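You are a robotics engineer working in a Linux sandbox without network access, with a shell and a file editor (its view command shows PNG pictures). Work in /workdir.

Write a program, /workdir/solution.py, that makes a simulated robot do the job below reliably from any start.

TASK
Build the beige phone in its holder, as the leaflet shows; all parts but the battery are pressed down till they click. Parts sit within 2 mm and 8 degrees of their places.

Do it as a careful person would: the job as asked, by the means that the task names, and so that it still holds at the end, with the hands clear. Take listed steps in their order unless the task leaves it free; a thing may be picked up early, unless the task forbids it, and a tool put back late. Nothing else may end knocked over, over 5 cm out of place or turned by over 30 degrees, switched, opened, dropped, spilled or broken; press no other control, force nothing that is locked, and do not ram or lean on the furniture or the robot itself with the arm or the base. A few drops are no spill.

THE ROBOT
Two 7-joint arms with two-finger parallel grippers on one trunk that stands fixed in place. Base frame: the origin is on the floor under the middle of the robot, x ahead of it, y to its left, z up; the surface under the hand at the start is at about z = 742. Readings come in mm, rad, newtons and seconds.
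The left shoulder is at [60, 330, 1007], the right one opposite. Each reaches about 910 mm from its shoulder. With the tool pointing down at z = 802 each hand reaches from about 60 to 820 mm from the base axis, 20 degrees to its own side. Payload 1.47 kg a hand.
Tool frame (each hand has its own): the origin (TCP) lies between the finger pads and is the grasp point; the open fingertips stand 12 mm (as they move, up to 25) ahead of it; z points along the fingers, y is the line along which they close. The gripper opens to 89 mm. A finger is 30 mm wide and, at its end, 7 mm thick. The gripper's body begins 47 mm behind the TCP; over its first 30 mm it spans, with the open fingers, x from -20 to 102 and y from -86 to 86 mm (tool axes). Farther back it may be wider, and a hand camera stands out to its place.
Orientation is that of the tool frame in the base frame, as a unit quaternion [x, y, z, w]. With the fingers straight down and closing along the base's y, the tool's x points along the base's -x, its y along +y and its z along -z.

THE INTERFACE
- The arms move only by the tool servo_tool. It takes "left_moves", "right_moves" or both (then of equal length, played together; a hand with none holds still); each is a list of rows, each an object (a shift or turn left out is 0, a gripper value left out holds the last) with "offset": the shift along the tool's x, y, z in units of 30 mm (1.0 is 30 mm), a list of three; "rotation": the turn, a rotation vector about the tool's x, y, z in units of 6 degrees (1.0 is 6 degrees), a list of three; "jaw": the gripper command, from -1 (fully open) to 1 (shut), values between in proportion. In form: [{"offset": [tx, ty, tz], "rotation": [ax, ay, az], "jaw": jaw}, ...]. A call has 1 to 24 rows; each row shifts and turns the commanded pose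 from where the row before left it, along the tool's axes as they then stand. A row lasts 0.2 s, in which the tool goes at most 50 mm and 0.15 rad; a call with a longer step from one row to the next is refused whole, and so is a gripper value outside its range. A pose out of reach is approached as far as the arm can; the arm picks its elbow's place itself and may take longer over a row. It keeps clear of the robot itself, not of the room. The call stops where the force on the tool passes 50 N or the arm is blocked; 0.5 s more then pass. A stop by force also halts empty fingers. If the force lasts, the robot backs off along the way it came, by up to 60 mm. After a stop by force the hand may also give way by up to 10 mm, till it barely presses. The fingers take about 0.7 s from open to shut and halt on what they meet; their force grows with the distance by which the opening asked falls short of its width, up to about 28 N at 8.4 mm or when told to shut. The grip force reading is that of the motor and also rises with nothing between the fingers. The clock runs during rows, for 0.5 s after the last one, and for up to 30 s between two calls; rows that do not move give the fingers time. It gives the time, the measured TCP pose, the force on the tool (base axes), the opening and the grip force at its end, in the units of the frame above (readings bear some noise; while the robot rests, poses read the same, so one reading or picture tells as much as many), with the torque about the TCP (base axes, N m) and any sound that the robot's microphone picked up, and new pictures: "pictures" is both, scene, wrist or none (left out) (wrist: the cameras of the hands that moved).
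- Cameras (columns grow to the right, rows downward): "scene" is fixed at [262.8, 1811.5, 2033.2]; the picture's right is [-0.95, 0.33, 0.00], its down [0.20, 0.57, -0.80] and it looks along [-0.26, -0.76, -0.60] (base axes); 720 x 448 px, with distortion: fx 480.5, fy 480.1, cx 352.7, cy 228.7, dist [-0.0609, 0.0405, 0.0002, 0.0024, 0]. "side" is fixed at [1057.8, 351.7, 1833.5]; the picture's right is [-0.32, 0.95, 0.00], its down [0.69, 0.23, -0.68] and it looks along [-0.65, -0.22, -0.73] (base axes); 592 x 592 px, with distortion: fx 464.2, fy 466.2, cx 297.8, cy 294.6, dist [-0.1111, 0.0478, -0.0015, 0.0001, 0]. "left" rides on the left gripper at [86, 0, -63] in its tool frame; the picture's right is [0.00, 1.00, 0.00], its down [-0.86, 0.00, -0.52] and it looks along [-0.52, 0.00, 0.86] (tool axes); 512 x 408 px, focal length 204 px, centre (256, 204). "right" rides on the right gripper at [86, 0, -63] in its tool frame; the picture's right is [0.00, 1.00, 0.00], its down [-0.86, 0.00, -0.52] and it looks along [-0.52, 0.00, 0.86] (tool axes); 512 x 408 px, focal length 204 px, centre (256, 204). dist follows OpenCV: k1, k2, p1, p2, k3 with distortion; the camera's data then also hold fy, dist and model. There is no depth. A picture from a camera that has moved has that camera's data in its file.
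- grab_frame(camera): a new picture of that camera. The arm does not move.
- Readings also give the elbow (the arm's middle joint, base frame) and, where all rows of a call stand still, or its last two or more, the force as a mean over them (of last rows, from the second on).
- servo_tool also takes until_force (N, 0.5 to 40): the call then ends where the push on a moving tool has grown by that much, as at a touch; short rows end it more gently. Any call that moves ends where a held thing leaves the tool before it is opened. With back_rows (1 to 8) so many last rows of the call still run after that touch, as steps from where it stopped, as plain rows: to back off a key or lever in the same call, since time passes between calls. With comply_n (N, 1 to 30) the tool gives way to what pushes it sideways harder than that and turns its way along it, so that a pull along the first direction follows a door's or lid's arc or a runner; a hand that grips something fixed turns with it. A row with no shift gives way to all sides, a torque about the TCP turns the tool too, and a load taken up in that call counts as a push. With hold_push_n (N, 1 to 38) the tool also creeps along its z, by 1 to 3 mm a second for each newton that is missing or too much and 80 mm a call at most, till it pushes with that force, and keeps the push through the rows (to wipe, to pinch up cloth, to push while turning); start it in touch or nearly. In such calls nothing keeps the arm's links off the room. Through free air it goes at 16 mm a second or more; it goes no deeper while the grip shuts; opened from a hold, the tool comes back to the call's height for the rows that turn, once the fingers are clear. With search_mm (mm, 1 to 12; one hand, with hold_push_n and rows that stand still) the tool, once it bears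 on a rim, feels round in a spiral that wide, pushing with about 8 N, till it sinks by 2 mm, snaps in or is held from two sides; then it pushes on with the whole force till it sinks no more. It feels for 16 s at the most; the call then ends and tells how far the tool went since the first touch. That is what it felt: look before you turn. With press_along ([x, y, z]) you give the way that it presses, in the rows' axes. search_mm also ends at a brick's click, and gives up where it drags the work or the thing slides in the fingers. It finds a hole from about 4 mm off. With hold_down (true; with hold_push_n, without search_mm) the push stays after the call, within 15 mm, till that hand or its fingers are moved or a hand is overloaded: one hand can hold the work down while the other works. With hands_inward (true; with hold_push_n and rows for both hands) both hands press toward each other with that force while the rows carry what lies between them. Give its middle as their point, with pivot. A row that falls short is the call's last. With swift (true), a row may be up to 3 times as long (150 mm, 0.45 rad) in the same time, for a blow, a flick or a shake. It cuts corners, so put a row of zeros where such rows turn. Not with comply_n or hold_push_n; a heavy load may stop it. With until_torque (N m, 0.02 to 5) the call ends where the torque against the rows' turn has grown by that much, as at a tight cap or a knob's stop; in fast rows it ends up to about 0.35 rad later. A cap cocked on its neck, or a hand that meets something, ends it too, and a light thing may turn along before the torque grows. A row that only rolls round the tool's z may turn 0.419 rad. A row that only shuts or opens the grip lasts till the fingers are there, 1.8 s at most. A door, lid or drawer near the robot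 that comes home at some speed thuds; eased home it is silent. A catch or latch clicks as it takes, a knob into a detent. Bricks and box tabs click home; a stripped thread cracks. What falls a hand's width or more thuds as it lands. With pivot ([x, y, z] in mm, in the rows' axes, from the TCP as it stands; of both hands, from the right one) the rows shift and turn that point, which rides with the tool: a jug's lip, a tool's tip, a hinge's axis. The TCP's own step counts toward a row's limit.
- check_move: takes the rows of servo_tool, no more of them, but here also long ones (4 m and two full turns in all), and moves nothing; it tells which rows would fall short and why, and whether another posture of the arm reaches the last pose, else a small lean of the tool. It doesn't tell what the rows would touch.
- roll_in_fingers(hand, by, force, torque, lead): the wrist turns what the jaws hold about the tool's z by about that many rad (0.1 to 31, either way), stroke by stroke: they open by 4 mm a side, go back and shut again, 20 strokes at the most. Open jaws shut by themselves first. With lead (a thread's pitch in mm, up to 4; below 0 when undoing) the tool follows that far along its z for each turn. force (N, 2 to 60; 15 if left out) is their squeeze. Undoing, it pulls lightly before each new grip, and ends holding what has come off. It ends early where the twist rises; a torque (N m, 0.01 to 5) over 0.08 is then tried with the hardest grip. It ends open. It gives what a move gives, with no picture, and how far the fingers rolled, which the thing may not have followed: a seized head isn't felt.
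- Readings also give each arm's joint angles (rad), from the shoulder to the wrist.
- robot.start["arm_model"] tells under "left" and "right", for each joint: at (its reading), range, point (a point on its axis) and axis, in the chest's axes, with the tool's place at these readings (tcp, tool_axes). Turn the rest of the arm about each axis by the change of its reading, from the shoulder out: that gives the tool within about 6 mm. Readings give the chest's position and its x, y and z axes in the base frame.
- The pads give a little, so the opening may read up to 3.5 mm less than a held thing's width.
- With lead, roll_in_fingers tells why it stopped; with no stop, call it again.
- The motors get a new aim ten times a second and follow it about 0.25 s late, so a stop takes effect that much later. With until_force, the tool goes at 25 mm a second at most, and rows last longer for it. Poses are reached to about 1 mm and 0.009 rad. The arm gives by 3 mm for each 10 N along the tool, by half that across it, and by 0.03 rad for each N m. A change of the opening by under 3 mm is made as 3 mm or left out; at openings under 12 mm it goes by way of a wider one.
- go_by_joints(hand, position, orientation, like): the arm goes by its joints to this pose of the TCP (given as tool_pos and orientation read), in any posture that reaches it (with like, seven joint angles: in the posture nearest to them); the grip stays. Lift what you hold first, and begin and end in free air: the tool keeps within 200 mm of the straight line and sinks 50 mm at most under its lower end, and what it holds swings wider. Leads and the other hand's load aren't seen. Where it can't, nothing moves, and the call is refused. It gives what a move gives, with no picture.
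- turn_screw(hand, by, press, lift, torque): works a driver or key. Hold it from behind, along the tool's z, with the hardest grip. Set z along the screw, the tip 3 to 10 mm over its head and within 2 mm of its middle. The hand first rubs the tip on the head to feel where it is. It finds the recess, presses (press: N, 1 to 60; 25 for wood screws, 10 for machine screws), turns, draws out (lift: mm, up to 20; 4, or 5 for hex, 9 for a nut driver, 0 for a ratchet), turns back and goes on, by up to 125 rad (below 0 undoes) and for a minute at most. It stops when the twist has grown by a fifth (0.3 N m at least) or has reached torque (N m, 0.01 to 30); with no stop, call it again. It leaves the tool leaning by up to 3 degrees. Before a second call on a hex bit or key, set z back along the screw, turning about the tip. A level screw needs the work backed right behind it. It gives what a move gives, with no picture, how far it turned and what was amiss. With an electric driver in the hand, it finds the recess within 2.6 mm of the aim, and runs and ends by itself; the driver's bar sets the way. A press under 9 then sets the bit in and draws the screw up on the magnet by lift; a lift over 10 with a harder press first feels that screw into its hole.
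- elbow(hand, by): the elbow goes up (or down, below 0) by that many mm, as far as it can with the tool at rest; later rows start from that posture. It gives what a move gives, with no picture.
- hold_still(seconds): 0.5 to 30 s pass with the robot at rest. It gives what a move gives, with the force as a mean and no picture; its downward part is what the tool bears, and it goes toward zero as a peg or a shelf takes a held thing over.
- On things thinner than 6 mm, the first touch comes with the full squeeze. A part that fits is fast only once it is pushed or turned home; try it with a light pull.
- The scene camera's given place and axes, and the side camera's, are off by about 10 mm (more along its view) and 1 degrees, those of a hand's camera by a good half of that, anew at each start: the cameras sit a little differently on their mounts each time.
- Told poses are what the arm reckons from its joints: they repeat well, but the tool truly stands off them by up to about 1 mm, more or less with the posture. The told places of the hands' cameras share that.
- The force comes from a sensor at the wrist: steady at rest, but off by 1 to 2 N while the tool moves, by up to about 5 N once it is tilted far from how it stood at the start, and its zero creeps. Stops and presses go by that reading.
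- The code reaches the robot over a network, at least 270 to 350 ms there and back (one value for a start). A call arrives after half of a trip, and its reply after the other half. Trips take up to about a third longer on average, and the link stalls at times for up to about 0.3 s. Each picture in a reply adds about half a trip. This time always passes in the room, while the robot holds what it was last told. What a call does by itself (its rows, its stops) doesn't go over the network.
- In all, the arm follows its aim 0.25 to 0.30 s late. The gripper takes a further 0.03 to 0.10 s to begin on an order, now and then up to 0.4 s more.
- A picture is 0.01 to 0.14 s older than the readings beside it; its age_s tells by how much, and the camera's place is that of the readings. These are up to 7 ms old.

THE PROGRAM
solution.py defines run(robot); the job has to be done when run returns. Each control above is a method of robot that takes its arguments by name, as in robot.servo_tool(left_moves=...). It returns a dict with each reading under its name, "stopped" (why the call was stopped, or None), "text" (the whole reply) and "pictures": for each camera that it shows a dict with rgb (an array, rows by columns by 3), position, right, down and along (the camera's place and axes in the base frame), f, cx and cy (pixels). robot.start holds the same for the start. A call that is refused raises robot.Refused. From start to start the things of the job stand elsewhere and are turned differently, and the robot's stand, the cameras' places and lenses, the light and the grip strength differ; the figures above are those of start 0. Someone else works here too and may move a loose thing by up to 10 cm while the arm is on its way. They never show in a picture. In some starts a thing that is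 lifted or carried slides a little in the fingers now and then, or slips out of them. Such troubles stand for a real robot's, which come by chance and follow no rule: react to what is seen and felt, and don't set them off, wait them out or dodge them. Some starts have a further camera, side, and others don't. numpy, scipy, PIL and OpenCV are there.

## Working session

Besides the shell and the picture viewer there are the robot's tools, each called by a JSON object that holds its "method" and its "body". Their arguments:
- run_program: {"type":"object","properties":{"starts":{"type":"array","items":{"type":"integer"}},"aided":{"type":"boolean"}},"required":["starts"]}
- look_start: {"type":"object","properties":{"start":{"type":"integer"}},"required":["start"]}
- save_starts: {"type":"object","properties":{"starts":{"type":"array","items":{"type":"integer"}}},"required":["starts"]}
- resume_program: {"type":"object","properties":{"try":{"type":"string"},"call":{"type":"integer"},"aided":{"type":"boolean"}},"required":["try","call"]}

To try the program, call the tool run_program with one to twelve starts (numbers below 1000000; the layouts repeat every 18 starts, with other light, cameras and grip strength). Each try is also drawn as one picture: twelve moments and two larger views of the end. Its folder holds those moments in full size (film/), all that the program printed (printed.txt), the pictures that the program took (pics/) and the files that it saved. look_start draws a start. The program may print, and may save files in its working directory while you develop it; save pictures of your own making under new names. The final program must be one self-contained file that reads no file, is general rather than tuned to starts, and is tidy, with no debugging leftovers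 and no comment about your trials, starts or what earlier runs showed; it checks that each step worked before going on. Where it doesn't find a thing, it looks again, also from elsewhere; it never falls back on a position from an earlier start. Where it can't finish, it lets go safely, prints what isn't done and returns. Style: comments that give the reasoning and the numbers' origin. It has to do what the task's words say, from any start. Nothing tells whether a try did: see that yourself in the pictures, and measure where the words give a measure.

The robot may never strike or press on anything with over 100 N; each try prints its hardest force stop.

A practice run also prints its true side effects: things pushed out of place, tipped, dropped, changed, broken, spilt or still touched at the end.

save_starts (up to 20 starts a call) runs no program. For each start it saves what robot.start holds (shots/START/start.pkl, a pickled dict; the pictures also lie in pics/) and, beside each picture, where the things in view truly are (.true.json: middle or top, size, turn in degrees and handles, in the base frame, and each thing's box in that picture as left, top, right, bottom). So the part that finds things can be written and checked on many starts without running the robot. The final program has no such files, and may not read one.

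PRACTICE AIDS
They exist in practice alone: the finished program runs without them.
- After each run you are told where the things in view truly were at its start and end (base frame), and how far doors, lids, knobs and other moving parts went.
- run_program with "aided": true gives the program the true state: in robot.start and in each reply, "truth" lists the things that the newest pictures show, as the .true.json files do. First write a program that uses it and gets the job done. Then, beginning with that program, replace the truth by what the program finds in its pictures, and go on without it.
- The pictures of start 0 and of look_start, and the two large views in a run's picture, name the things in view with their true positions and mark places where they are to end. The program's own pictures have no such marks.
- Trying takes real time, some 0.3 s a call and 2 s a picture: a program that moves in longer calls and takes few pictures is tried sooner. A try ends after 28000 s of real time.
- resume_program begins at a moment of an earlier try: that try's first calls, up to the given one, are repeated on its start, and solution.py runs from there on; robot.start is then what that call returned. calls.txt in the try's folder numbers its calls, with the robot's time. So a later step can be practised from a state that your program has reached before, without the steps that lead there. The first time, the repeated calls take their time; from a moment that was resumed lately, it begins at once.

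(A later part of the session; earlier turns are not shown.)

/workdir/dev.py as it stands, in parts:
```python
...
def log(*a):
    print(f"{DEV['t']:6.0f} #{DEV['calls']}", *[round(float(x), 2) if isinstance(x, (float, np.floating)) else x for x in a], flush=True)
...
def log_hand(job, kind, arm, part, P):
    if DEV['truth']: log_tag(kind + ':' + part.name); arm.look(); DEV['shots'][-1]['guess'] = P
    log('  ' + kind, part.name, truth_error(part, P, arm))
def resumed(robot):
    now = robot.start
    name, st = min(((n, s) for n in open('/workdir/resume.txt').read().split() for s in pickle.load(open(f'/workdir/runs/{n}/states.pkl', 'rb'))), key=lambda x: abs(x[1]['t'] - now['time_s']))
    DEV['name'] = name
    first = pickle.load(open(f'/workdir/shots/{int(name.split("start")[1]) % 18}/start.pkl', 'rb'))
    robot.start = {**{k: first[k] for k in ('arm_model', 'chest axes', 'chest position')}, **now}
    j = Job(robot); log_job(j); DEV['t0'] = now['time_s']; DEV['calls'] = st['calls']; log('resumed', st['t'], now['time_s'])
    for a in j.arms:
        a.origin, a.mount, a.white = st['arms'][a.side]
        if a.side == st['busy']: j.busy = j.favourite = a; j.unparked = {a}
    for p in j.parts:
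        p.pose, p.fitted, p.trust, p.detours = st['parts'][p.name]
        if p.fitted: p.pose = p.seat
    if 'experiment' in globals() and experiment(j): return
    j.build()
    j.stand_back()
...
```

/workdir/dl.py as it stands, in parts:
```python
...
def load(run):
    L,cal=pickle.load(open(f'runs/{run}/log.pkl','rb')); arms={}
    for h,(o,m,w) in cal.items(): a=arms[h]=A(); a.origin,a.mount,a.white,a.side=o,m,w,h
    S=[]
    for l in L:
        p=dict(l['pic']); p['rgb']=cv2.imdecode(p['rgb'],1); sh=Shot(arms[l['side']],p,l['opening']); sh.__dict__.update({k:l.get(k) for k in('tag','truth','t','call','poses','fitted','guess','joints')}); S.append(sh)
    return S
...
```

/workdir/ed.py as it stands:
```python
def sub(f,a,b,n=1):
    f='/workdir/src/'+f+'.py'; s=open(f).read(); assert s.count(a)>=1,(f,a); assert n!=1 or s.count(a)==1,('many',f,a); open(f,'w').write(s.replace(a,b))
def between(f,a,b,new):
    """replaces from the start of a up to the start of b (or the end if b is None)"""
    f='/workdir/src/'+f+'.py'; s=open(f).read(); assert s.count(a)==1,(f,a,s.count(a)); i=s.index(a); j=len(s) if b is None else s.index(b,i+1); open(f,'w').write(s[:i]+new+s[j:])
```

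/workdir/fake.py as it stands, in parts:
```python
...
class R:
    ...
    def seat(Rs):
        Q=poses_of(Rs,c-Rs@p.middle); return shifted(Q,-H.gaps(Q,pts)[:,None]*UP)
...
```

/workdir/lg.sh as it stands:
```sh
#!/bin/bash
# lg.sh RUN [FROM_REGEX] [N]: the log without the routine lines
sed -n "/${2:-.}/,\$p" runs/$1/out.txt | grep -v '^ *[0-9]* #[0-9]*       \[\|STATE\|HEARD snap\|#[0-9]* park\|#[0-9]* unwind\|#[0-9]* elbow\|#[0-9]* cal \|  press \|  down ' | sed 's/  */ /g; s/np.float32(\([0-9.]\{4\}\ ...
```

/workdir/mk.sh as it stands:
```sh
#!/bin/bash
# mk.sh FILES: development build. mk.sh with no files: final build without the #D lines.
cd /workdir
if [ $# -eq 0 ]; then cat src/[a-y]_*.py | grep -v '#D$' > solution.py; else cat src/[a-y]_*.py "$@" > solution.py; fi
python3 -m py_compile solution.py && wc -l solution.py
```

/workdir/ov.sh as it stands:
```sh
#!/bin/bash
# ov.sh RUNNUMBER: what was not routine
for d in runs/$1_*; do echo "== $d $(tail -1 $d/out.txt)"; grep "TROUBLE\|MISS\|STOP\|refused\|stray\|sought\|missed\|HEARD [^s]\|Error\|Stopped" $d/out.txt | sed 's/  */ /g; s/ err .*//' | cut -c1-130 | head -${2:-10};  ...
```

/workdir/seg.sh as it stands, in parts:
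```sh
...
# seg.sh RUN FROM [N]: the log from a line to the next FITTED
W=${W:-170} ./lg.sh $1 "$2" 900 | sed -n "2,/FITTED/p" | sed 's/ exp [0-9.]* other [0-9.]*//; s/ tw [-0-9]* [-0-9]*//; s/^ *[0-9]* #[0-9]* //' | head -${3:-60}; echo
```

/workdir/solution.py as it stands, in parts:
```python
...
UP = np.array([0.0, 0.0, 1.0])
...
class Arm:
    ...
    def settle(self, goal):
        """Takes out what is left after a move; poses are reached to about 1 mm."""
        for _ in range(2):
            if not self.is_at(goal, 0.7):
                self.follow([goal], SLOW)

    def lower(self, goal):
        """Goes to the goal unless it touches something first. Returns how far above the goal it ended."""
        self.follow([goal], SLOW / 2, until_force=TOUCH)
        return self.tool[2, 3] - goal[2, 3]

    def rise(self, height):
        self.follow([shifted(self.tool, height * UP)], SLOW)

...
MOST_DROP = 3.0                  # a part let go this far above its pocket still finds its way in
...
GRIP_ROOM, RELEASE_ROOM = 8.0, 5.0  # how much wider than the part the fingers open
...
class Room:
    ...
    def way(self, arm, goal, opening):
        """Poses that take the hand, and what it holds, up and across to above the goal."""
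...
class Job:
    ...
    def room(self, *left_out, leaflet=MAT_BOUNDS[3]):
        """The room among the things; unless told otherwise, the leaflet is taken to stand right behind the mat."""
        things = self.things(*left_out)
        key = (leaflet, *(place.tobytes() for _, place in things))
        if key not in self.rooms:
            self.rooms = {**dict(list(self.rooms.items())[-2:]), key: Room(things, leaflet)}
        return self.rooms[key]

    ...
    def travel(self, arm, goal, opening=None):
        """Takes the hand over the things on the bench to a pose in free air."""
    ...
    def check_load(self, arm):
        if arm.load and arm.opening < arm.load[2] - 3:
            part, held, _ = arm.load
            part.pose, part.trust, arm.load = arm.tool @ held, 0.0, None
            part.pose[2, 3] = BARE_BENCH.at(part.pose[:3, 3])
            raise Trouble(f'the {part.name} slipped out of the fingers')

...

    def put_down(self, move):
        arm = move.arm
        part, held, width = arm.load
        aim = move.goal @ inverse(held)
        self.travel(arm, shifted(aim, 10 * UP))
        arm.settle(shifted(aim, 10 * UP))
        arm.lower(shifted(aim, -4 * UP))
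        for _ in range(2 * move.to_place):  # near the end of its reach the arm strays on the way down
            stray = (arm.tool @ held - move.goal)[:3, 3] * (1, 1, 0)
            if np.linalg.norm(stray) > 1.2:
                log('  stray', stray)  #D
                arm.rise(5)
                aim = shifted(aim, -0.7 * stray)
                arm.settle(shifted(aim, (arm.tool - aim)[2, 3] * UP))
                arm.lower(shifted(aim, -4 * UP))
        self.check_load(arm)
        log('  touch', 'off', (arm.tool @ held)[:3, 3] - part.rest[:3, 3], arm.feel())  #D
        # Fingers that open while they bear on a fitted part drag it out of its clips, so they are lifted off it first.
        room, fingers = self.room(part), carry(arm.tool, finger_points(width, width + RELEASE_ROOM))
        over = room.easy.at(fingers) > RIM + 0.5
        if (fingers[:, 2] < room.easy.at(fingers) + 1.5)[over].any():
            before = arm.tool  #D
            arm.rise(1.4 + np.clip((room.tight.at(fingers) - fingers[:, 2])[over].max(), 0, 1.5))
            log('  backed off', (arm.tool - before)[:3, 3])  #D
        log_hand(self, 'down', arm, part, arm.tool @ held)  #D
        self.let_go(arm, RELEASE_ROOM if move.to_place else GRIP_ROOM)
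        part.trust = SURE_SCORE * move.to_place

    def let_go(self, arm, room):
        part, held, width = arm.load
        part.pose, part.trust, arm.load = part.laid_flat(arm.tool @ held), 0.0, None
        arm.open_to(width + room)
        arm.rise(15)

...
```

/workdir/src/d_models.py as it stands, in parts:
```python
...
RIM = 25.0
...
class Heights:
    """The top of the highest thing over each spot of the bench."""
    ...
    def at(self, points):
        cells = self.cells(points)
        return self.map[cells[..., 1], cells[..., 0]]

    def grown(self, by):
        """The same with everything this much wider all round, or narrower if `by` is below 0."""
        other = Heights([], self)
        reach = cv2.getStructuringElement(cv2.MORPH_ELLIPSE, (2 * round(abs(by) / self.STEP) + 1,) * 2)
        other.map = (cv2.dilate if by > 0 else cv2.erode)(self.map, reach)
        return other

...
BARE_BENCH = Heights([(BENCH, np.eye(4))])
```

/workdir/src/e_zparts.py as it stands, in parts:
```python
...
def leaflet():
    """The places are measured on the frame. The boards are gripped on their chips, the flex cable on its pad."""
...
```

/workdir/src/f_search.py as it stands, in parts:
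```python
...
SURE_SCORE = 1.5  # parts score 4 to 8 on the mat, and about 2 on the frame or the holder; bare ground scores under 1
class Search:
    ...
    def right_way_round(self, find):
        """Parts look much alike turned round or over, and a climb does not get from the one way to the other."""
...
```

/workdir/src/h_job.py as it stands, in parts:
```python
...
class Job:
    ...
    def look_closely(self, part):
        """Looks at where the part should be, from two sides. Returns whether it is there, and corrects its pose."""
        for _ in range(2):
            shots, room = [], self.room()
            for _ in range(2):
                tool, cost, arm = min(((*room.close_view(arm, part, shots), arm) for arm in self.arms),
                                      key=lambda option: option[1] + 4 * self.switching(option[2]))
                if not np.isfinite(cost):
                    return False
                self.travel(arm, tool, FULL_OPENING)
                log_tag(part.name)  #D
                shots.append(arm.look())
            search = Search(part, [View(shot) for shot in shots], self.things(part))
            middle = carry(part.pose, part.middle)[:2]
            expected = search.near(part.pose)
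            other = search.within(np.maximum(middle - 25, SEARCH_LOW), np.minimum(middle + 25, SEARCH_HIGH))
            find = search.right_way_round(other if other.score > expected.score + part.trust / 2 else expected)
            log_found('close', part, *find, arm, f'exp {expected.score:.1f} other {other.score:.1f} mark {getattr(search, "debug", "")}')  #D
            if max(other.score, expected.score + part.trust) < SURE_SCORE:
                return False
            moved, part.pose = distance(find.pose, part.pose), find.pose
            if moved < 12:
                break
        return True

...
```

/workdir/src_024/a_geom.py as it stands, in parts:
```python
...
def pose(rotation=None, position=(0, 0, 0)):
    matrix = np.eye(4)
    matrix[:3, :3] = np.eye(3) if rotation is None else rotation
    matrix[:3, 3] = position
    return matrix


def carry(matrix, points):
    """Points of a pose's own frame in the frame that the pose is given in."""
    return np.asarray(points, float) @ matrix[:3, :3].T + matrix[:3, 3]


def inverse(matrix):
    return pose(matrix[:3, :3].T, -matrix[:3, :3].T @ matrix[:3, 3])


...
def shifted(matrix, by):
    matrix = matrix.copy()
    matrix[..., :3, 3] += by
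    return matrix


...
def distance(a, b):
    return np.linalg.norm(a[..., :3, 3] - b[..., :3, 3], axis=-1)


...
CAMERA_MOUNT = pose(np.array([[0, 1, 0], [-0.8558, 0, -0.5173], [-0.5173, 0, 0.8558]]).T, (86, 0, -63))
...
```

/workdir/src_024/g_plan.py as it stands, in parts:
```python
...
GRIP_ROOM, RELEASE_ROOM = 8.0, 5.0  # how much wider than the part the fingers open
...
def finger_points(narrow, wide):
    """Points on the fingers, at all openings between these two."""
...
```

```bash
cd /workdir && export OMP_NUM_THREADS=1 OPENBLAS_NUM_THREADS=1; python3 - <<'EOF'
from ed import *
sub('h_job',"""            find = search.right_way_round(other if other.score > expected.score + part.trust / 2 else expected)
""","""            # The battery's label is as grey as the frame, so there it scores only 0.9, against -0.7 when it is not there.
            trust = SURE_SCORE if part.press is None and distance(part.pose, part.seat) < 25 else part.trust
            find = search.right_way_round(other if other.score > expected.score + trust / 2 else expected)
""")
sub('h_job',"max(other.score, expected.score + part.trust) < SURE_SCORE","max(other.score, expected.score + trust) < SURE_SCORE")
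EOF
cat > t54.py <<'EOF'
from fake import *
import glob,re
P={p.name:p for p in leaflet()}; names=list(P)
H={}
for i,n in enumerate(names):
    h=Heights([(P[m].prisms,P[m].seat) for m in names[:i]],BARE_BENCH); H[n]=[h.grown(b) for b in (.5,1.0,2.0)]
D={n:[] for n in names}; SC={n:[] for n in names}
for f in sorted(glob.glob('runs/02[1246]_*/log.pkl')):
    L,cal=pickle.load(open(f,'rb')); txt=open(f.replace('log.pkl','out.txt')).read()
    for l in L:
        if l['tag'].startswith('down:') and l.get('guess') is not None:
            n=l['tag'][5:]; g=l['guess']; p=P[n]
            if np.linalg.norm((g-p.rest)[:2,3])>5: continue
            pic=l['pic']; tool=inverse(cal[l['side']][0])@pose(Rotation.from_matrix(np.array([pic['right'],pic['down'],pic['along']]).T).as_matrix(),pic['position'])@inverse(CAMERA_MOUNT)
            tool=shifted(tool,(p.rest-g)[:3,3]); F=carry(tool,finger_points(l['opening'],l['opening']+RELEASE_ROOM))
            D[n].append([np.max(np.where(h.at(F)>RIM+.5,h.at(F)-F[:,2],-9)) for h in H[n]])
    for m in re.finditer(r'close ([a-z ]+) \[([^\]]*)\] (-?\d+) t(\d+) score (-?[\d.]+)',txt):
        q=np.array(m[2].split(),float)
        if np.linalg.norm(q[:2]-P[m[1]].seat[:2,3])<3 and q[2]>20: SC[m[1]].append(float(m[5]))
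for n in names:
    v=np.array(D[n]); print(f'{n:17s}',*[np.percentile(v[:,k],[10,50,90,100]) for k in range(3)],'scores',np.sort(SC[n])[:3],np.median(SC[n]))
EOF
./mk.sh dev.py; python3 t54.py
```

```text
2090 solution.py
port board        [-9. -9. -9. -9.] [-9. -9. -9. -9.] [-9. -9. -9. -9.] scores [2.6 2.6 2.6] 2.8
main board        [-9. -9. -9. -9.] [-9. -9. -9. -9.] [-9. -9. -9. -9.] scores [1.8 1.9 2. ] 2.3
front camera      [-9.  -9.  -9.   1.9] [-9.  -9.  -9.   2.1] [-9.  -9.   2.1  2.3] scores [3.2 3.6 3.7] 4.4
earpiece          [0.9 1.5 2.4 2.6] [0.9 1.5 2.4 3.6] [1.  1.5 2.5 3.7] scores [0.7 1.6 2. ] 2.8
wide camera       [-9.  -9.  -9.  -0.4] [-9.  -9.  -9.  -0.4] [-9.  -9.  -0.5  2.4] scores [3.8 3.9 4. ] 4.5
main camera       [0.4 1.3 2.  2.4] [0.4 1.3 2.1 2.6] [0.7 1.4 2.1 3.4] scores [3.6 3.7 3.8] 4.2
speaker box       [-9.  -9.  -0.9  0.7] [-9.  -9.  -0.8  0.7] [-9.  -9.   1.7  2.5] scores [1.9 2.  2.1] 2.5
headphone socket  [-9. -9. -9. -9.] [-9. -9. -9. -9.] [-9.  -9.  -9.   1.2] scores [4.9 5.  5.3] 6.1
vibration motor   [-9. -9. -9. -9.] [-9. -9. -9. -9.] [-9. -9. -9. -9.] scores [0.8 1.  1.1] 1.4
battery           [-9.  -9.  -2.3  0.7] [-9.  -9.  -1.7  0.8] [-9.  -9.  -1.5  0.8] scores [-0.1  0.   0. ] 0.6
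flex cable        [-1.1  0.5  2.1  2.8] [-1.1  0.5  2.1  2.8] [-1.1  0.5  2.3  3.7] scores [2.2 2.3 2.3] 2.5
lower cover       [-1.   0.   0.9  1.9] [-0.8  0.1  1.   1.9] [-0.5  0.2  1.   1.9] scores [2.3 2.4 2.4] 2.8
upper cover       [0.4 1.3 1.8 2.7] [0.4 1.3 1.8 2.7] [0.5 1.3 2.  2.7] scores [3.  3.1 3.1] 3.4
back shell        [-9.  -9.  -6.6 -5.5] [-9.  -9.  -6.4 -5.3] [-9.  -9.  -5.5 -5. ] scores [4.3 4.4 4.4] 5.1
camera window     [-2.5 -0.8 -0.1  1.6] [-2.5 -0.8 -0.1  1.6] [-2.5 -0.8 -0.1  1.6] scores [4.4 4.9 4.9] 5.2
```

```bash
cd /workdir && export OMP_NUM_THREADS=1 OPENBLAS_NUM_THREADS=1; python3 - <<'EOF'
from ed import *
between('h_job',"    def put_down(self, move):","    def let_go(","""    def put_down(self, move):
        arm = move.arm
        part, held, width = arm.load
        aim, depth = move.goal @ inverse(held), 4.0
        if move.to_place:
            # Fingers that bear on a fitted part may prise it out of its clips. They stop 1.3 mm above it,
            # which is more than heights err, and the part drops the rest of the way.
            fingers = carry(aim, finger_points(width, width + RELEASE_ROOM))
            under = self.room(part).easy.at(fingers)
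            depth = np.min((fingers[:, 2] - under - 1.3)[under > RIM + 0.5], initial=depth)
            depth = max(depth, (move.goal - part.rest)[2, 3] - MOST_DROP - 1.3)
        self.travel(arm, shifted(aim, 10 * UP))
        arm.settle(shifted(aim, 10 * UP))
        arm.lower(shifted(aim, -depth * UP))
        for _ in range(2 * move.to_place):  # near the end of its reach the arm strays on the way down
            stray = (arm.tool @ held - move.goal)[:3, 3] * (1, 1, 0)
            if np.linalg.norm(stray) > 1.2:
                log('  stray', stray)  #D
                arm.rise(5)
                aim = shifted(aim, -0.7 * stray)
                arm.settle(shifted(aim, (arm.tool - aim)[2, 3] * UP))
                arm.lower(shifted(aim, -depth * UP))
        self.check_load(arm)
        log('  touch', 'off', (arm.tool @ held)[:3, 3] - part.rest[:3, 3], 'spare', arm.tool[2, 3] - aim[2, 3] + depth, 'depth', depth)  #D
        log_hand(self, 'down', arm, part, arm.tool @ held)  #D
        self.let_go(arm, RELEASE_ROOM if move.to_place else GRIP_ROOM)
        part.trust = SURE_SCORE * move.to_place

""")
EOF
./mk.sh dev.py; cat src/f_zframe.py; awk 'length>120' solution.py | wc -l;  awk 'length>125' solution.py | grep -v '#D$' | wc -l
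```

```text
2090 solution.py
# ---------------------------------------------------------------------------------------------
# Finding the phone's frame, and calibrating a hand's camera on the edges of its pockets
# ---------------------------------------------------------------------------------------------
POCKET_PLAY = 0.6  # a pocket is this much wider than its part
POCKETS = [(9, 46, 44, 31), (1.5, -63, 24, 18), (14.5, 69.5, 16, 8), (-5.5, 69.5, 8, 8), (-24, 65, 14, 14),
           (-24, 44.5, 11, 11), (-17, -65, 7, 14), (-27.5, -59.5, 9, 9), (23.2, -61.5, 14, 17), (-0.5, -11, 58, 76)]


def clear_of_hand(shot):
    """1 for the pixels that the hand does not hide, else 0."""
    depth = draw(shot, [(hand_shape(shot.opening), shot.tool)])[1]
    return cv2.resize((depth > 1000).astype(np.uint8), shot.rgb.shape[1::-1], interpolation=cv2.INTER_NEAREST)


def find_mat(shots):
    """The middle of the largest blue patch at table height in front of the robot, or None."""
    grid = level_grid((600, 0), 600, 5.0, 0.0)
    blue = np.zeros(grid.shape[:2], np.uint8)
    for shot in shots:
        blue |= sample(is_mat_blue(shot.rgb).astype(np.uint8), shot.pixels(grid))
    count, labels, stats, _ = cv2.connectedComponentsWithStats(blue)
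    if count < 2 or stats[1:, cv2.CC_STAT_AREA].max() < 800:  # an eighth of the mat
        return None
    patch = grid[labels == 1 + stats[1:, cv2.CC_STAT_AREA].argmax()]
    return cv2.minAreaRect(patch[:, :2].astype(np.float32))[0]


def match_frame(shot, near, half, turns, scales):
    """Slides a drawing of the frame over the shot, seen from above. Returns the best score, pose and scale."""
    grid = level_grid(near, half + 110, 1.0, RIM)
    # The least of the three colours is high on the grey frame, and low on the black holder and the blue mat.
    view = sample(shot.rgb.min(2).astype(np.float32) * clear_of_hand(shot), shot.pixels(grid))
    drawing = np.zeros((441, 441), np.float32)  # two pixels a millimetre
    for (x, y, width, length), shade in [((0, 0, 71, 154), 1.0)] + [(pocket, 0.6) for pocket in POCKETS]:
        drawing[round(220 + 2 * y - length):round(221 + 2 * y + length),
                round(220 + 2 * x - width):round(221 + 2 * x + width)] = shade
    drawing = cv2.GaussianBlur(drawing, (0, 0), 1.5)

    def detail(image):
        return image - 0.8 * cv2.GaussianBlur(image, (0, 0), 6)

    grain = np.indices(view.shape).sum(0) % 2  # keeps the correlation defined where nothing is in view
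    view, best = detail(view + grain.astype(np.float32)), (-1.0, None, 1.0)
    for angle, scale in zip(*combinations(turns, scales)):
        warp = cv2.getRotationMatrix2D((220, 220), -float(angle), scale / 2)
        warp[:, 2] -= 110
        scores = cv2.matchTemplate(view, detail(cv2.warpAffine(drawing, warp, (221, 221))), cv2.TM_CCOEFF_NORMED)
        row, column = np.unravel_index(scores.argmax(), scores.shape)
        if scores[row, column] > best[0]:
            best = (scores[row, column], pose(turn('z', angle), grid[row + 110, column + 110] * (1, 1, 0)), scale)
    return best


def pocket_edges():
    """Points on the pockets' upper edges, and at each the direction to the brighter rim."""
    points, normals = [], []
    for pocket in np.array(POCKETS):
        middle, half = pocket[:2], (pocket[2:] + POCKET_PLAY) / 2
        for normal in np.array([(1, 0), (-1, 0), (0, 1), (0, -1)]):
            along = normal[::-1]
            length = abs(along @ half) - 1.5
            for offset in np.linspace(-length, length, int(length) + 1):
                points.append([*(middle + normal * half + along * offset), RIM])
                normals.append([*normal, 0])
    return np.array(points), np.array(normals, float)


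def find_edges(shot, points, normals, reach):
    """Looks across each edge, `reach` mm either way, for the steepest rise in brightness.

    Returns which edges were in view, which were found, and their pixels."""
    step, span = 0.1, 8
    offsets = np.arange(-reach - step * span / 2, reach + step * span / 2 + 0.01, step)
    pixels = shot.pixels(points[:, None] + normals[:, None] * offsets[:, None])
    grey = cv2.cvtColor(shot.rgb, cv2.COLOR_RGB2GRAY).astype(np.float32)
    profile = np.log(np.maximum(sample(grey, pixels, cv2.INTER_CUBIC), 0) + 10)
    rise = profile[:, span:] - profile[:, :-span]
    best = rise.argmax(1)
    in_view = sample(cv2.erode(clear_of_hand(shot), np.ones((9, 9), np.uint8)), pixels).min(1) > 0
    found = in_view & (rise.max(1) > 0.05) & (best > 0) & (best < rise.shape[1] - 1)
    return in_view, found, pixels[np.arange(len(points)), best + span // 2]


def fit_frame(arm, shots, matches=None):
    """Fits the arm's camera mount and origin to the pockets' edges. Returns the share that agree to 0.5 mm.

    The origin keeps its height: it cannot be told from the camera's, and is set by touch. `matches` give a first guess."""
    points, normals = pocket_edges()
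    first_origin, first_mount = arm.origin, arm.mount

    def apply(values):
        arm.mount = first_mount @ pose(turn('xyz', *values[3:6]), values[:3])
        arm.origin = first_origin @ pose(turn('z', values[8]), (*values[6:8], 0))

    def misses():
        return np.concatenate([((shot.on_level(pixels[found], RIM) - points[found]) * normals[found]).sum(1)
                               for shot, (_, found, pixels) in zip(shots, edges)])

    def residuals(values):
        apply(values)
        # Weak pulls toward the first guess settle what these shots leave open.
        return np.r_[misses(), values[:3] / 10, values[3:6]]

    values = np.zeros(9)
    if matches:
        every = np.ones(len(points), bool)
        edges = [(every, every, shot.pixels(carry(frame, points * (scale, scale, 1))))
                 for shot, (_, frame, scale) in zip(shots, matches)]
    else:
        edges = [find_edges(shot, points, normals, 1.0) for shot in shots]
    for reach in (2.5, 1.5, 1.0, 1.0) if matches else (1.0, 1.0):
        values = least_squares(residuals, values, loss='soft_l1', f_scale=reach / 5).x
        apply(values)
        edges = [find_edges(shot, points, normals, reach) for shot in shots]
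    log('cal', arm.side, values, np.median(np.abs(misses())))  #D
    return (np.abs(misses()) < 0.5).sum() / max(sum(in_view.sum() for in_view, _, _ in edges), 100)


def white_balance(shots):
    """The factors for red, green and blue that make the frame grey."""
    colours = np.concatenate([
        shot.rgb[::2, ::2][draw(shot, [(BENCH, np.eye(4)), (hand_shape(shot.opening), shot.tool)])[0]
                           == PAINT_NAMES.index('frame')] for shot in shots]).astype(np.float32)
    return np.median(colours[:, 1:2] / np.maximum(colours, 1), 0)


55
21
```

{"method": "run_program", "body": {"starts": [109,110,111,113,114,115,116,120]}}

```text
start 109: the program ran to its end; ended at 1544 s after 735 calls; force stops 0; side effects: none; picture: runs/027_start109/film.png
truly, at the start (base frame, mm): new battery middle [804.0, 142.0, 752.0], turned -146.0 degrees; new main board middle [528.0, -36.0, 749.0], turned -104.0 degrees; port board middle [710.0, -48.0, 744.0], turned -150.0 degrees; earpiece middle [619.0, 67.0, 745.0], turned -134.0 degrees; main camera middle [417.0, 58.0, 746.0], turned -2.0 degrees; wide camera middle [467.0, 148.0, 745.0], turned 106.0 degrees; headphone socket middle [499.0, 131.0, 752.0], turned -135.0 degrees; speaker box middle [524.0, 80.0, 745.0], turned -128.0 degrees; flex cable middle [897.0, 262.0, 745.0], turned 36.0 degrees; upper cover middle [713.0, 426.0, 745.0], turned 112.0 degrees; lower cover middle [548.0, 165.0, 743.0], turned -142.0 degrees; back shell middle [774.0, 320.0, 751.0], turned -31.0 degrees; camera window middle [574.0, 263.0, 751.0], turned -138.0 degrees
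truly, at the end (base frame, mm): new battery middle [660.0, 132.0, 768.0], turned -135.0 degrees; new main board middle [694.0, 85.0, 768.0], turned -135.0 degrees; flex cable middle [657.0, 129.0, 770.0], turned 45.0 degrees; upper cover middle [699.0, 80.0, 770.0], turned -135.0 degrees; lower cover middle [624.0, 168.0, 770.0], turned -134.0 degrees; back shell middle [668.0, 124.0, 775.0], turned -135.0 degrees; camera window middle [723.0, 101.0, 776.0], turned -133.0 degrees
left: [] 1544

start 110: the program ran to its end; ended at 1559 s after 730 calls; force stops 0; side effects: none; picture: runs/027_start110/film.png
truly, at the start (base frame, mm): new battery middle [772.0, -35.0, 752.0], turned -136.0 degrees; new main board middle [460.0, -151.0, 751.0], turned -156.0 degrees; port board middle [645.0, -195.0, 744.0], turned -143.0 degrees; main camera middle [372.0, -78.0, 746.0], turned 55.0 degrees; wide camera middle [448.0, -214.0, 745.0], turned -15.0 degrees; headphone socket middle [463.0, -46.0, 752.0], turned -135.0 degrees; speaker box middle [486.0, 74.0, 745.0], turned -135.0 degrees; flex cable middle [663.0, 36.0, 745.0], turned -138.0 degrees; upper cover middle [675.0, 255.0, 745.0], turned -71.0 degrees; lower cover middle [854.0, 54.0, 743.0], turned 58.0 degrees; back shell middle [772.0, 105.0, 751.0], turned -47.0 degrees; camera window middle [561.0, 83.0, 748.0], turned -169.0 degrees
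truly, at the end (base frame, mm): new battery middle [625.0, -45.0, 768.0], turned -135.0 degrees; flex cable middle [622.0, -48.0, 770.0], turned 47.0 degrees; upper cover middle [663.0, -96.0, 770.0], turned -135.0 degrees; lower cover middle [588.0, -8.0, 770.0], turned -136.0 degrees; back shell middle [633.0, -53.0, 775.0], turned -135.0 degrees; camera window middle [687.0, -75.0, 776.0], turned 45.0 degrees
left: [] 1559

start 111: the program ran to its end; ended at 1462 s after 696 calls; force stops 0; side effects: none; picture: runs/027_start111/film.png
truly, at the start (base frame, mm): new battery middle [766.0, 105.0, 752.0], turned -139.0 degrees; new main board middle [678.0, -73.0, 744.0], turned -100.0 degrees; port board middle [532.0, -43.0, 744.0], turned -147.0 degrees; earpiece middle [581.0, -26.0, 745.0], turned -162.0 degrees; main camera middle [623.0, 22.0, 749.0], turned -117.0 degrees; wide camera middle [411.0, 137.0, 745.0], turned 172.0 degrees; headphone socket middle [463.0, 96.0, 752.0], turned -135.0 degrees; speaker box middle [598.0, 217.0, 745.0], turned -160.0 degrees; flex cable middle [592.0, 291.0, 746.0], turned -114.0 degrees; upper cover middle [699.0, 299.0, 745.0], turned -20.0 degrees; lower cover middle [460.0, 32.0, 743.0], turned 121.0 degrees; back shell middle [862.0, 191.0, 751.0], turned -134.0 degrees; camera window middle [515.0, 169.0, 749.0], turned -131.0 degrees; charger board middle [795.0, 421.0, 757.0], turned -135.0 degrees
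truly, at the end (base frame, mm): new battery middle [625.0, 97.0, 768.0], turned -135.0 degrees; new main board middle [658.0, 50.0, 768.0], turned -135.0 degrees; flex cable middle [622.0, 94.0, 770.0], turned -134.0 degrees; upper cover middle [663.0, 45.0, 770.0], turned -137.0 degrees; back shell middle [633.0, 89.0, 775.0], turned -135.0 degrees; camera window middle [687.0, 66.0, 776.0], turned -134.0 degrees
left: [] 1462

start 113: the program ran to its end; ended at 1530 s after 764 calls; force stops 0; side effects: none; picture: runs/027_start113/film.png
truly, at the start (base frame, mm): new battery middle [803.0, 62.0, 752.0], turned -135.0 degrees; new main board middle [518.0, -119.0, 744.0], turned -110.0 degrees; port board middle [640.0, -81.0, 751.0], turned -135.0 degrees; earpiece middle [560.0, 8.0, 746.0], turned -150.0 degrees; speaker box middle [528.0, 181.0, 745.0], turned -130.0 degrees; flex cable middle [700.0, 146.0, 747.0], turned 53.0 degrees; upper cover middle [721.0, 357.0, 745.0], turned -27.0 degrees; lower cover middle [705.0, 264.0, 743.0], turned 9.0 degrees; back shell middle [829.0, 182.0, 751.0], turned -143.0 degrees; camera window middle [643.0, 234.0, 751.0], turned -142.0 degrees
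truly, at the end (base frame, mm): new battery middle [660.0, 61.0, 768.0], turned -135.0 degrees; new main board middle [694.0, 14.0, 768.0], turned -135.0 degrees; port board middle [622.0, 97.0, 768.0], turned -135.0 degrees; speaker box middle [608.0, 80.0, 768.0], turned -135.0 degrees; flex cable middle [657.0, 58.0, 770.0], turned 45.0 degrees; upper cover middle [699.0, 10.0, 770.0], turned -135.0 degrees; lower cover middle [624.0, 98.0, 770.0], turned -136.0 degrees; back shell middle [668.0, 53.0, 775.0], turned -135.0 degrees; camera window middle [723.0, 31.0, 776.0], turned -135.0 degrees
left: [] 1530

start 114: the program ran to its end; ended at 1562 s after 761 calls; force stops 0; side effects: none; picture: runs/027_start114/film.png
truly, at the start (base frame, mm): new battery middle [695.0, 37.0, 752.0], turned -135.0 degrees; new main board middle [514.0, -197.0, 744.0], turned -140.0 degrees; port board middle [449.0, -89.0, 744.0], turned -163.0 degrees; earpiece middle [412.0, -45.0, 745.0], turned -151.0 degrees; main camera middle [695.0, -94.0, 744.0], turned -135.0 degrees; wide camera middle [400.0, 66.0, 745.0], turned -25.0 degrees; headphone socket middle [392.0, 25.0, 752.0], turned -135.0 degrees; vibration motor middle [539.0, 207.0, 752.0], turned 13.0 degrees; speaker box middle [450.0, 102.0, 749.0], turned -127.0 degrees; flex cable middle [628.0, 133.0, 745.0], turned -139.0 degrees; upper cover middle [638.0, 304.0, 745.0], turned 168.0 degrees; lower cover middle [527.0, 195.0, 747.0], turned -135.0 degrees; back shell middle [730.0, 136.0, 751.0], turned 53.0 degrees; camera window middle [471.0, 146.0, 751.0], turned -140.0 degrees; leaflet middle [754.0, -206.0, 873.0], turned -140.0 degrees
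truly, at the end (base frame, mm): new battery middle [554.0, 26.0, 768.0], turned -135.0 degrees; new main board middle [588.0, -21.0, 768.0], turned -135.0 degrees; flex cable middle [551.0, 23.0, 770.0], turned -135.0 degrees; upper cover middle [592.0, -26.0, 770.0], turned -135.0 degrees; lower cover middle [518.0, 62.0, 770.0], turned -135.0 degrees; back shell middle [562.0, 18.0, 775.0], turned -135.0 degrees; camera window middle [617.0, -5.0, 776.0], turned -134.0 degrees
left: [] 1562

start 115: the program ran to its end; ended at 1564 s after 785 calls; force stops 0; side effects: none; picture: runs/027_start115/film.png
truly, at the start (base frame, mm): new battery middle [767.0, 96.0, 752.0], turned -130.0 degrees; new main board middle [673.0, -87.0, 744.0], turned -113.0 degrees; port board middle [728.0, -39.0, 743.0], turned -115.0 degrees; earpiece middle [506.0, -5.0, 745.0], turned -132.0 degrees; main camera middle [519.0, 255.0, 746.0], turned -28.0 degrees; wide camera middle [743.0, 164.0, 745.0], turned -15.0 degrees; headphone socket middle [463.0, 96.0, 752.0], turned -135.0 degrees; vibration motor middle [538.0, 54.0, 744.0], turned 93.0 degrees; speaker box middle [534.0, 181.0, 745.0], turned -137.0 degrees; flex cable middle [476.0, -95.0, 745.0], turned 49.0 degrees; upper cover middle [615.0, 356.0, 745.0], turned -48.0 degrees; lower cover middle [599.0, 256.0, 747.0], turned 55.0 degrees; back shell middle [870.0, 175.0, 751.0], turned 40.0 degrees; camera window middle [492.0, 166.0, 747.0], turned -148.0 degrees; leaflet middle [887.0, -97.0, 873.0], turned -135.0 degrees
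truly, at the end (base frame, mm): new battery middle [625.0, 97.0, 768.0], turned -134.0 degrees; new main board middle [658.0, 50.0, 768.0], turned -135.0 degrees; upper cover middle [663.0, 45.0, 770.0], turned -133.0 degrees; lower cover middle [588.0, 133.0, 770.0], turned -135.0 degrees; back shell middle [633.0, 89.0, 775.0], turned -135.0 degrees; camera window middle [687.0, 66.0, 776.0], turned -135.0 degrees
left: [] 1563

start 116: the program ran to its end; ended at 1568 s after 772 calls; force stops 0; side effects: none; picture: runs/027_start116/film.png
truly, at the start (base frame, mm): new battery middle [838.0, -39.0, 752.0], turned -135.0 degrees; new main board middle [591.0, -199.0, 744.0], turned -117.0 degrees; port board middle [553.0, -142.0, 744.0], turned -151.0 degrees; earpiece middle [631.0, -167.0, 745.0], turned -137.0 degrees; main camera middle [467.0, -71.0, 746.0], turned -28.0 degrees; wide camera middle [502.0, -101.0, 745.0], turned -116.0 degrees; headphone socket middle [534.0, -46.0, 752.0], turned -135.0 degrees; speaker box middle [607.0, -64.0, 745.0], turned -132.0 degrees; flex cable middle [766.0, 47.0, 745.0], turned -130.0 degrees; upper cover middle [680.0, 188.0, 745.0], turned -133.0 degrees; lower cover middle [474.0, -8.0, 743.0], turned -84.0 degrees; back shell middle [868.0, 95.0, 751.0], turned -154.0 degrees; camera window middle [569.0, 52.0, 748.0], turned -149.0 degrees
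truly, at the end (base frame, mm): new battery middle [696.0, -45.0, 768.0], turned -135.0 degrees; new main board middle [729.0, -92.0, 768.0], turned -135.0 degrees; port board middle [657.0, -9.0, 768.0], turned -135.0 degrees; main camera middle [766.0, -82.0, 769.0], turned 42.0 degrees; wide camera middle [751.0, -67.0, 769.0], turned -45.0 degrees; flex cable middle [693.0, -48.0, 770.0], turned -135.0 degrees; upper cover middle [734.0, -96.0, 770.0], turned -135.0 degrees; lower cover middle [659.0, -8.0, 770.0], turned -135.0 degrees; back shell middle [704.0, -53.0, 775.0], turned -135.0 degrees; camera window middle [758.0, -76.0, 776.0], turned 48.0 degrees
left: [] 1568

start 120: the program ran to its end; ended at 1549 s after 799 calls; force stops 0; side effects: none; picture: runs/027_start120/film.png
truly, at the start (base frame, mm): new battery middle [666.0, 119.0, 752.0], turned -96.0 degrees; new main board middle [599.0, -204.0, 749.0], turned -97.0 degrees; port board middle [636.0, -70.0, 744.0], turned -80.0 degrees; earpiece middle [586.0, -135.0, 745.0], turned -83.0 degrees; main camera middle [417.0, 107.0, 749.0], turned 75.0 degrees; wide camera middle [489.0, -71.0, 745.0], turned -68.0 degrees; headphone socket middle [460.0, -105.0, 752.0], turned -90.0 degrees; vibration motor middle [393.0, -76.0, 744.0], turned -155.0 degrees; speaker box middle [418.0, -3.0, 745.0], turned -102.0 degrees; flex cable middle [522.0, 119.0, 747.0], turned -118.0 degrees; upper cover middle [401.0, 269.0, 745.0], turned -121.0 degrees; lower cover middle [419.0, 140.0, 747.0], turned -68.0 degrees; back shell middle [601.0, 215.0, 751.0], turned -90.0 degrees; camera window middle [429.0, 41.0, 751.0], turned -102.0 degrees; charger board middle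 [465.0, 360.0, 757.0], turned -90.0 degrees; contact frame middle [555.0, 360.0, 748.0], turned -90.0 degrees
truly, at the end (base frame, mm): new battery middle [573.0, 10.0, 768.0], turned -90.0 degrees; port board middle [522.0, 8.0, 768.0], turned -90.0 degrees; flex cable middle [574.0, 6.0, 770.0], turned -90.0 degrees; upper cover middle [637.0, 1.0, 770.0], turned -89.0 degrees; lower cover middle [522.0, 10.0, 770.0], turned -89.0 degrees; back shell middle [585.0, 10.0, 775.0], turned -90.0 degrees; camera window middle [639.0, 32.0, 776.0], turned -90.0 degrees; dust stopper middle [460.0, 460.0, 750.0], turned -90.0 degrees; charger board middle [465.0, 360.0, 757.0], turned -90.0 degrees; dust stopper middle [460.0, 520.0, 750.0], turned -90.0 degrees; contact frame middle [555.0, 360.0, 748.0], turned -90.0 degrees; lithium cell middle [560.0, 595.0, 774.0], turned 110.0 degrees; cell carrier middle [600.0, 490.0, 754.0], turned -90.0 degrees; case sleeve middle [655.0, 350.0, 785.0], turned -90.0 degrees; lithium cell middle [560.0, 645.0, 774.0], turned 70.0 degrees; lithium cell middle [620.0, 595.0, 774.0], turned -10.0 degrees
left: [] 1549
```

```bash
cd /workdir
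./ov.sh 027; grep -c "HEARD snap" runs/027_*/out.txt | tr '\n' ' '; grep -h NUDGE runs/027_*/out.txt | sed 's/  */ /g' | cut -c1-140; cat runs/027_start109/printed.txt
```

```text
== runs/027_start109   1544 #735 END cpu 114.12
 190 #88 missed flex cable [-240.6 -202.2 24.3] -114 t89 score 0.2 
 1081 #515 sought flex cable [-260. 64.5 -0.3] 171 t0 score 3.4 
moves:  2 mainboard 2 flexcable ; presses: 
== runs/027_start110   1559 #730 END cpu 101.46
 1459 #686 sought camera window [ -95.8 -193.2 -0.3] -37 t0 score 4.8 
moves:  2 lowercover ; presses:  2 vibrationmotor 
== runs/027_start111   1462 #696 END cpu 103.4
 949 #447 MISS left [-2.1 1.7 1.7] 0.26 [ 7.6 57.1 11.2 61.1 -10.4 62.5 -36.3] -40.81 24.68 [80. 0. -0.]
moves:  2 maincamera 2 flexcable 2 camerawindow ; presses: 
== runs/027_start113   1530 #764 END cpu 107.44
moves:  4 frontcamera 2 batteryleft ; presses: 
== runs/027_start114   1562 #761 END cpu 135.93
 183 #86 missed vibration motor [173.9 193.8 -2.2] -69 t0 score 0.4 
 314 #137 stray [-2.1 0.2 0. ]
 318 #140 TROUBLE the main board slipped out of the fingers
 593 #279 TROUBLE the fingers did not close on the main camera as they should
 992 #493 missed vibration motor [-28.9 94.8 12.2] 130 t180 score 0.7 
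 992 #493 sought vibration motor [-117.4 -149.3 8.3] 21 t0 score 1.7 
 1470 #721 STOP stopped in row 4 (left hand): the held thing left the tool; the commanded pose is now the measured one
 1470 #721 TROUBLE the camera window slipped out of the fingers
moves:  4 maincamera 2 speakerbox 2 camerawindow ; presses: 
== runs/027_start115   1563 #785 END cpu 114.07
 1324 #664 MISS left [ 2.3 1.7 -1.9] 0.2 [ 47. 57.9 -36.9 83.6 -20.1 18.5 75.6] 51.26 77.8 [160. 45. -0.]
moves:  2 portboard 2 lowercover 2 backshell 2 camerawindow ; presses:  3 portboard 
== runs/027_start116   1568 #772 END cpu 103.14
 471 #219 STOP stopped in row 4 (right hand): the arm was blocked (hand on something outside); the commanded pose is now the measu
moves:  2 camerawindow ; presses:  2 frontcamera 2 camerawindow 
== runs/027_start120   1549 #799 END cpu 111.33
 320 #143 TROUBLE the fingers met something over the main board
 336 #153 TROUBLE the fingers met something over the main board
 354 #163 TROUBLE the fingers met something over the main board
 370 #172 TROUBLE the fingers met something over the main board
 388 #183 TROUBLE the fingers met something over the main board
 405 #193 TROUBLE the fingers met something over the main board
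 421 #203 TROUBLE the fingers met something over the main board
 548 #273 TROUBLE the fingers met something over the front camera
 571 #285 TROUBLE the fingers met something over the front camera
moves:  9 mainboard 3 frontcamera 2 maincamera ; presses: 
runs/027_start109/out.txt:14 runs/027_start110/out.txt:14 runs/027_start111/out.txt:14 runs/027_start113/out.txt:14 runs/027_start114/out.txt:14 runs/027_start115/out.txt:14 runs/027_start116/out.txt:14 runs/027_start120/out.txt:14  886 #419 press vibration motor right cost 0.64 [90. 0. -0.] [ 0. 2.5 24.5] NUDGE [ 2.1 -0.3 -0. ]
 936 #447 press vibration motor right cost 2.26 [-90. 0. -0.] [ 0. -2.5 24.5] NUDGE [ 1.4 -0.2 -0. ]
 267 #112 press port board right cost 0.16 [-90. 0. -0.] [ 0. -0. 24.5] NUDGE [-0.7 -2.8 -0. ]
 320 #142 press port board right cost 0.94 [-90. 0. -0.] [ 0. -0. 24.5] NUDGE [-0.2 -2.6 -0. ]
 1444 #707 press camera window right cost 4.25 [60. 0. 9.] [ 0. 6. 24.5] NUDGE [-0.3 1.9 -0. ]
left: [] 1544
```

View /workdir/runs/027_start116/film.png

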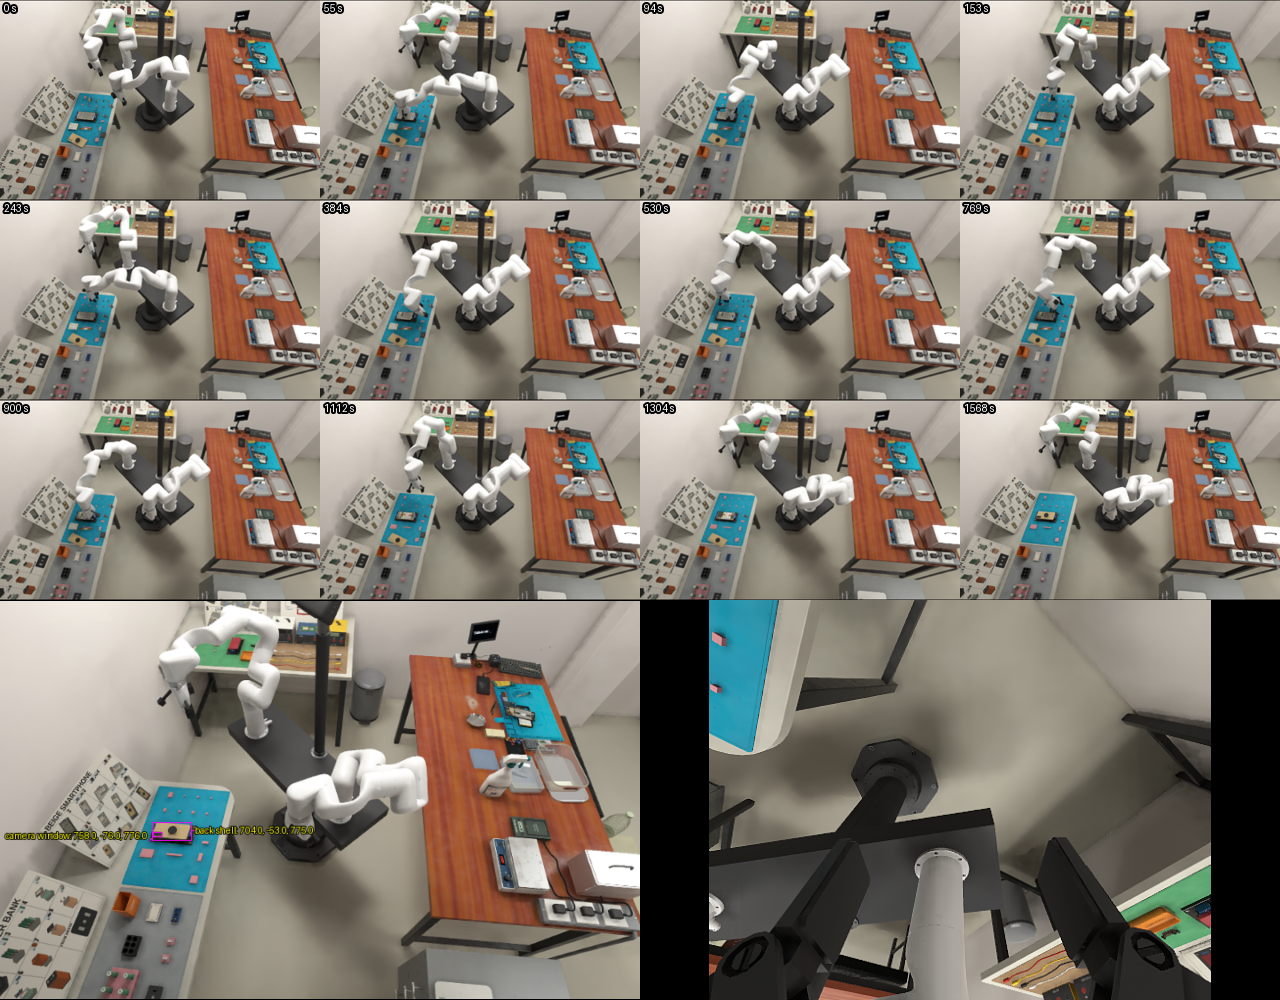

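```bash
cd /workdir && W=190 ./lg.sh 027_start120 "FITTED port" 60 | sed 's/ exp [0-9.]* other [0-9.]*//; s/^ *[0-9]* #//' | grep -v "direct\|others" | head -48
```

```text
131 FITTED port board 
136 SHORT right [0.9 2. 3.7] 0.29 [18.6 36.1 -6.8 94.7 5.2 73.4 0.]
138 close main board [213.1 13.1 5.] -6 t20 score 6.2
138 MOVE main board right cost 3.61 w 44 pick [83. -14. -0.] put [100. 6. -0.] tw -18 -2 tip [0. 7.3 1.2] goal [220. 40. 0.4] 0
139 SHORT right [0.1 3.5 2.1] 0.34 [17.8 40.7 -8.5 86.6 10.2 66.8 11.9]
143 TROUBLE the fingers met something over the main board
146 SHORT right [-0. 2.6 3.] 0.26 [18.2 36.1 -7.4 95.2 13.4 72.3 14.9]
148 close main board [213.1 13.2 4.9] -6 t19 score 6.3
148 MOVE main board right cost 4.6 w 44 pick [83. -13. -0.] put [100. 6. -0.] tw -18 -2 tip [0. 7.3 1.2] goal [220. 40. 0.4] 0
149 SHORT right [1.7 2.7 2.5] 0.22 [17.4 40.2 -8.3 87.3 10.1 66.3 12.]
153 TROUBLE the fingers met something over the main board
156 SHORT right [1. 2.9 3.3] 0.48 [18.2 35.7 -7.2 95.8 13.1 71.6 15.]
158 close main board [213.1 13.2 4.9] -6 t20 score 6.4
158 MOVE main board right cost 5.61 w 44 pick [84. -14. -0.] put [100. 6. -0.] tw -18 -2 tip [0. 7.3 1.2] goal [220. 40. 0.4] 0
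159 SHORT right [-0.6 3.4 2.6] 0.23 [17.5 40.2 -8. 87.2 9.9 66.1 12.3]
163 TROUBLE the fingers met something over the main board
166 SHORT right [1.2 2.5 3.4] 0.46 [17.7 35.5 -6.8 96. 13.1 71.5 14.5]
168 close main board [213. 13.1 4.9] -6 t19 score 6.3
168 MOVE main board right cost 6.6 w 44 pick [84. -13. -0.] put [100. 6. -0.] tw -17 -2 tip [0. 7.3 1.2] goal [220. 40. 0.4] 0
169 SHORT right [0.7 3.5 1.6] 0.31 [17.2 40.3 -7.7 87.2 9.6 66. 11.9]
172 TROUBLE the fingers met something over the main board
175 SHORT right [1.1 2.1 2.8] 0.31 [17.5 35.7 -6.6 95.8 13.1 71.8 15.]
177 close main board [212.9 13.3 5.3] -6 t21 score 6.3
177 MOVE main board right cost 7.64 w 44 pick [84. -15. 0.] put [100. 6. -0.] tw -17 -2 tip [0. 7.3 1.2] goal [220. 40. 0.4] 0
178 SHORT right [0.5 4.1 1.9] 0.27 [16.3 42.1 -7.2 83.9 9.9 69.4 12.]
183 TROUBLE the fingers met something over the main board
186 SHORT right [0.6 2.7 3.5] 0.29 [17.4 35.9 -6.3 95.2 12.7 72.2 15.]
188 close main board [213.1 13.2 4.9] -6 t19 score 6.3
188 MOVE main board right cost 8.6 w 44 pick [84. -13. -0.] put [100. 6. -0.] tw -18 -2 tip [0. 7.3 1.2] goal [220. 40. 0.4] 0
189 SHORT right [0.9 2.6 1.7] 0.2 [17.1 40. -7.4 87.7 9.1 65.7 12.5]
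193 TROUBLE the fingers met something over the main board
196 SHORT right [1.1 3. 3.] 0.15 [17.2 35.9 -6.2 95.4 12.7 71.9 15.1]
198 close main board [212.9 13.2 5.3] -7 t21 score 6.3
198 MOVE main board right cost 9.64 w 44 pick [83. -15. -0.] put [100. 6. -0.] tw -17 -2 tip [0. 7.3 1.2] goal [220. 40. 0.4] 0
199 SHORT right [1.6 3.9 2.7] 0.22 [15.9 41.8 -6.8 84.4 9.8 69. 12.2]
203 TROUBLE the fingers met something over the main board
206 SHORT right [1.1 2.2 3.3] 0.44 [17.2 35.5 -6. 95.8 12.3 71.7 15.3]
208 close main board [213.1 13.1 5.] -6 t19 score 6.3
208 MOVE main board right cost 10.62 w 44 pick [84. -13. -1.] put [100. 6. -0.] tw -18 -2 tip [0. 7.3 1.2] goal [220. 40. 0.4] 0
209 SHORT right [0.2 3. 1.5] 0.41 [16.9 40.5 -7. 86.7 8.6 66.6 13.1]
214 grip main board miss [0.1 -1.2 -1.8] width 43.9 / 44
220 touch off [210.5 -5.3 -22.8] spare 5.77 depth 4.0
225 SHORT right [0.1 2.9 2.6] 0.48 [15.2 41.1 -4.3 86.8 3.9 76.3 -0.5]
227 close main board [219.2 39.2 0.3] 10 t0 score 6.0
227 MOVE main board right cost 7.0 w 44 pick [100. 0. -0.] put [90. 0. -0.] tw -2 -30 tip [0. 5.7 0.] goal [9. 46. 25.] 0
228 SHORT right [-0.2 3. 2.9] 0.52 [16.3 34.2 -4.8 99.4 3.3 46.8 0.1]
235 grip main board miss [0.5 0.1 -1.9] width 43.9 / 44
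241 touch off [0.5 0.5 1.6] spare 5.6 depth 4.0
```

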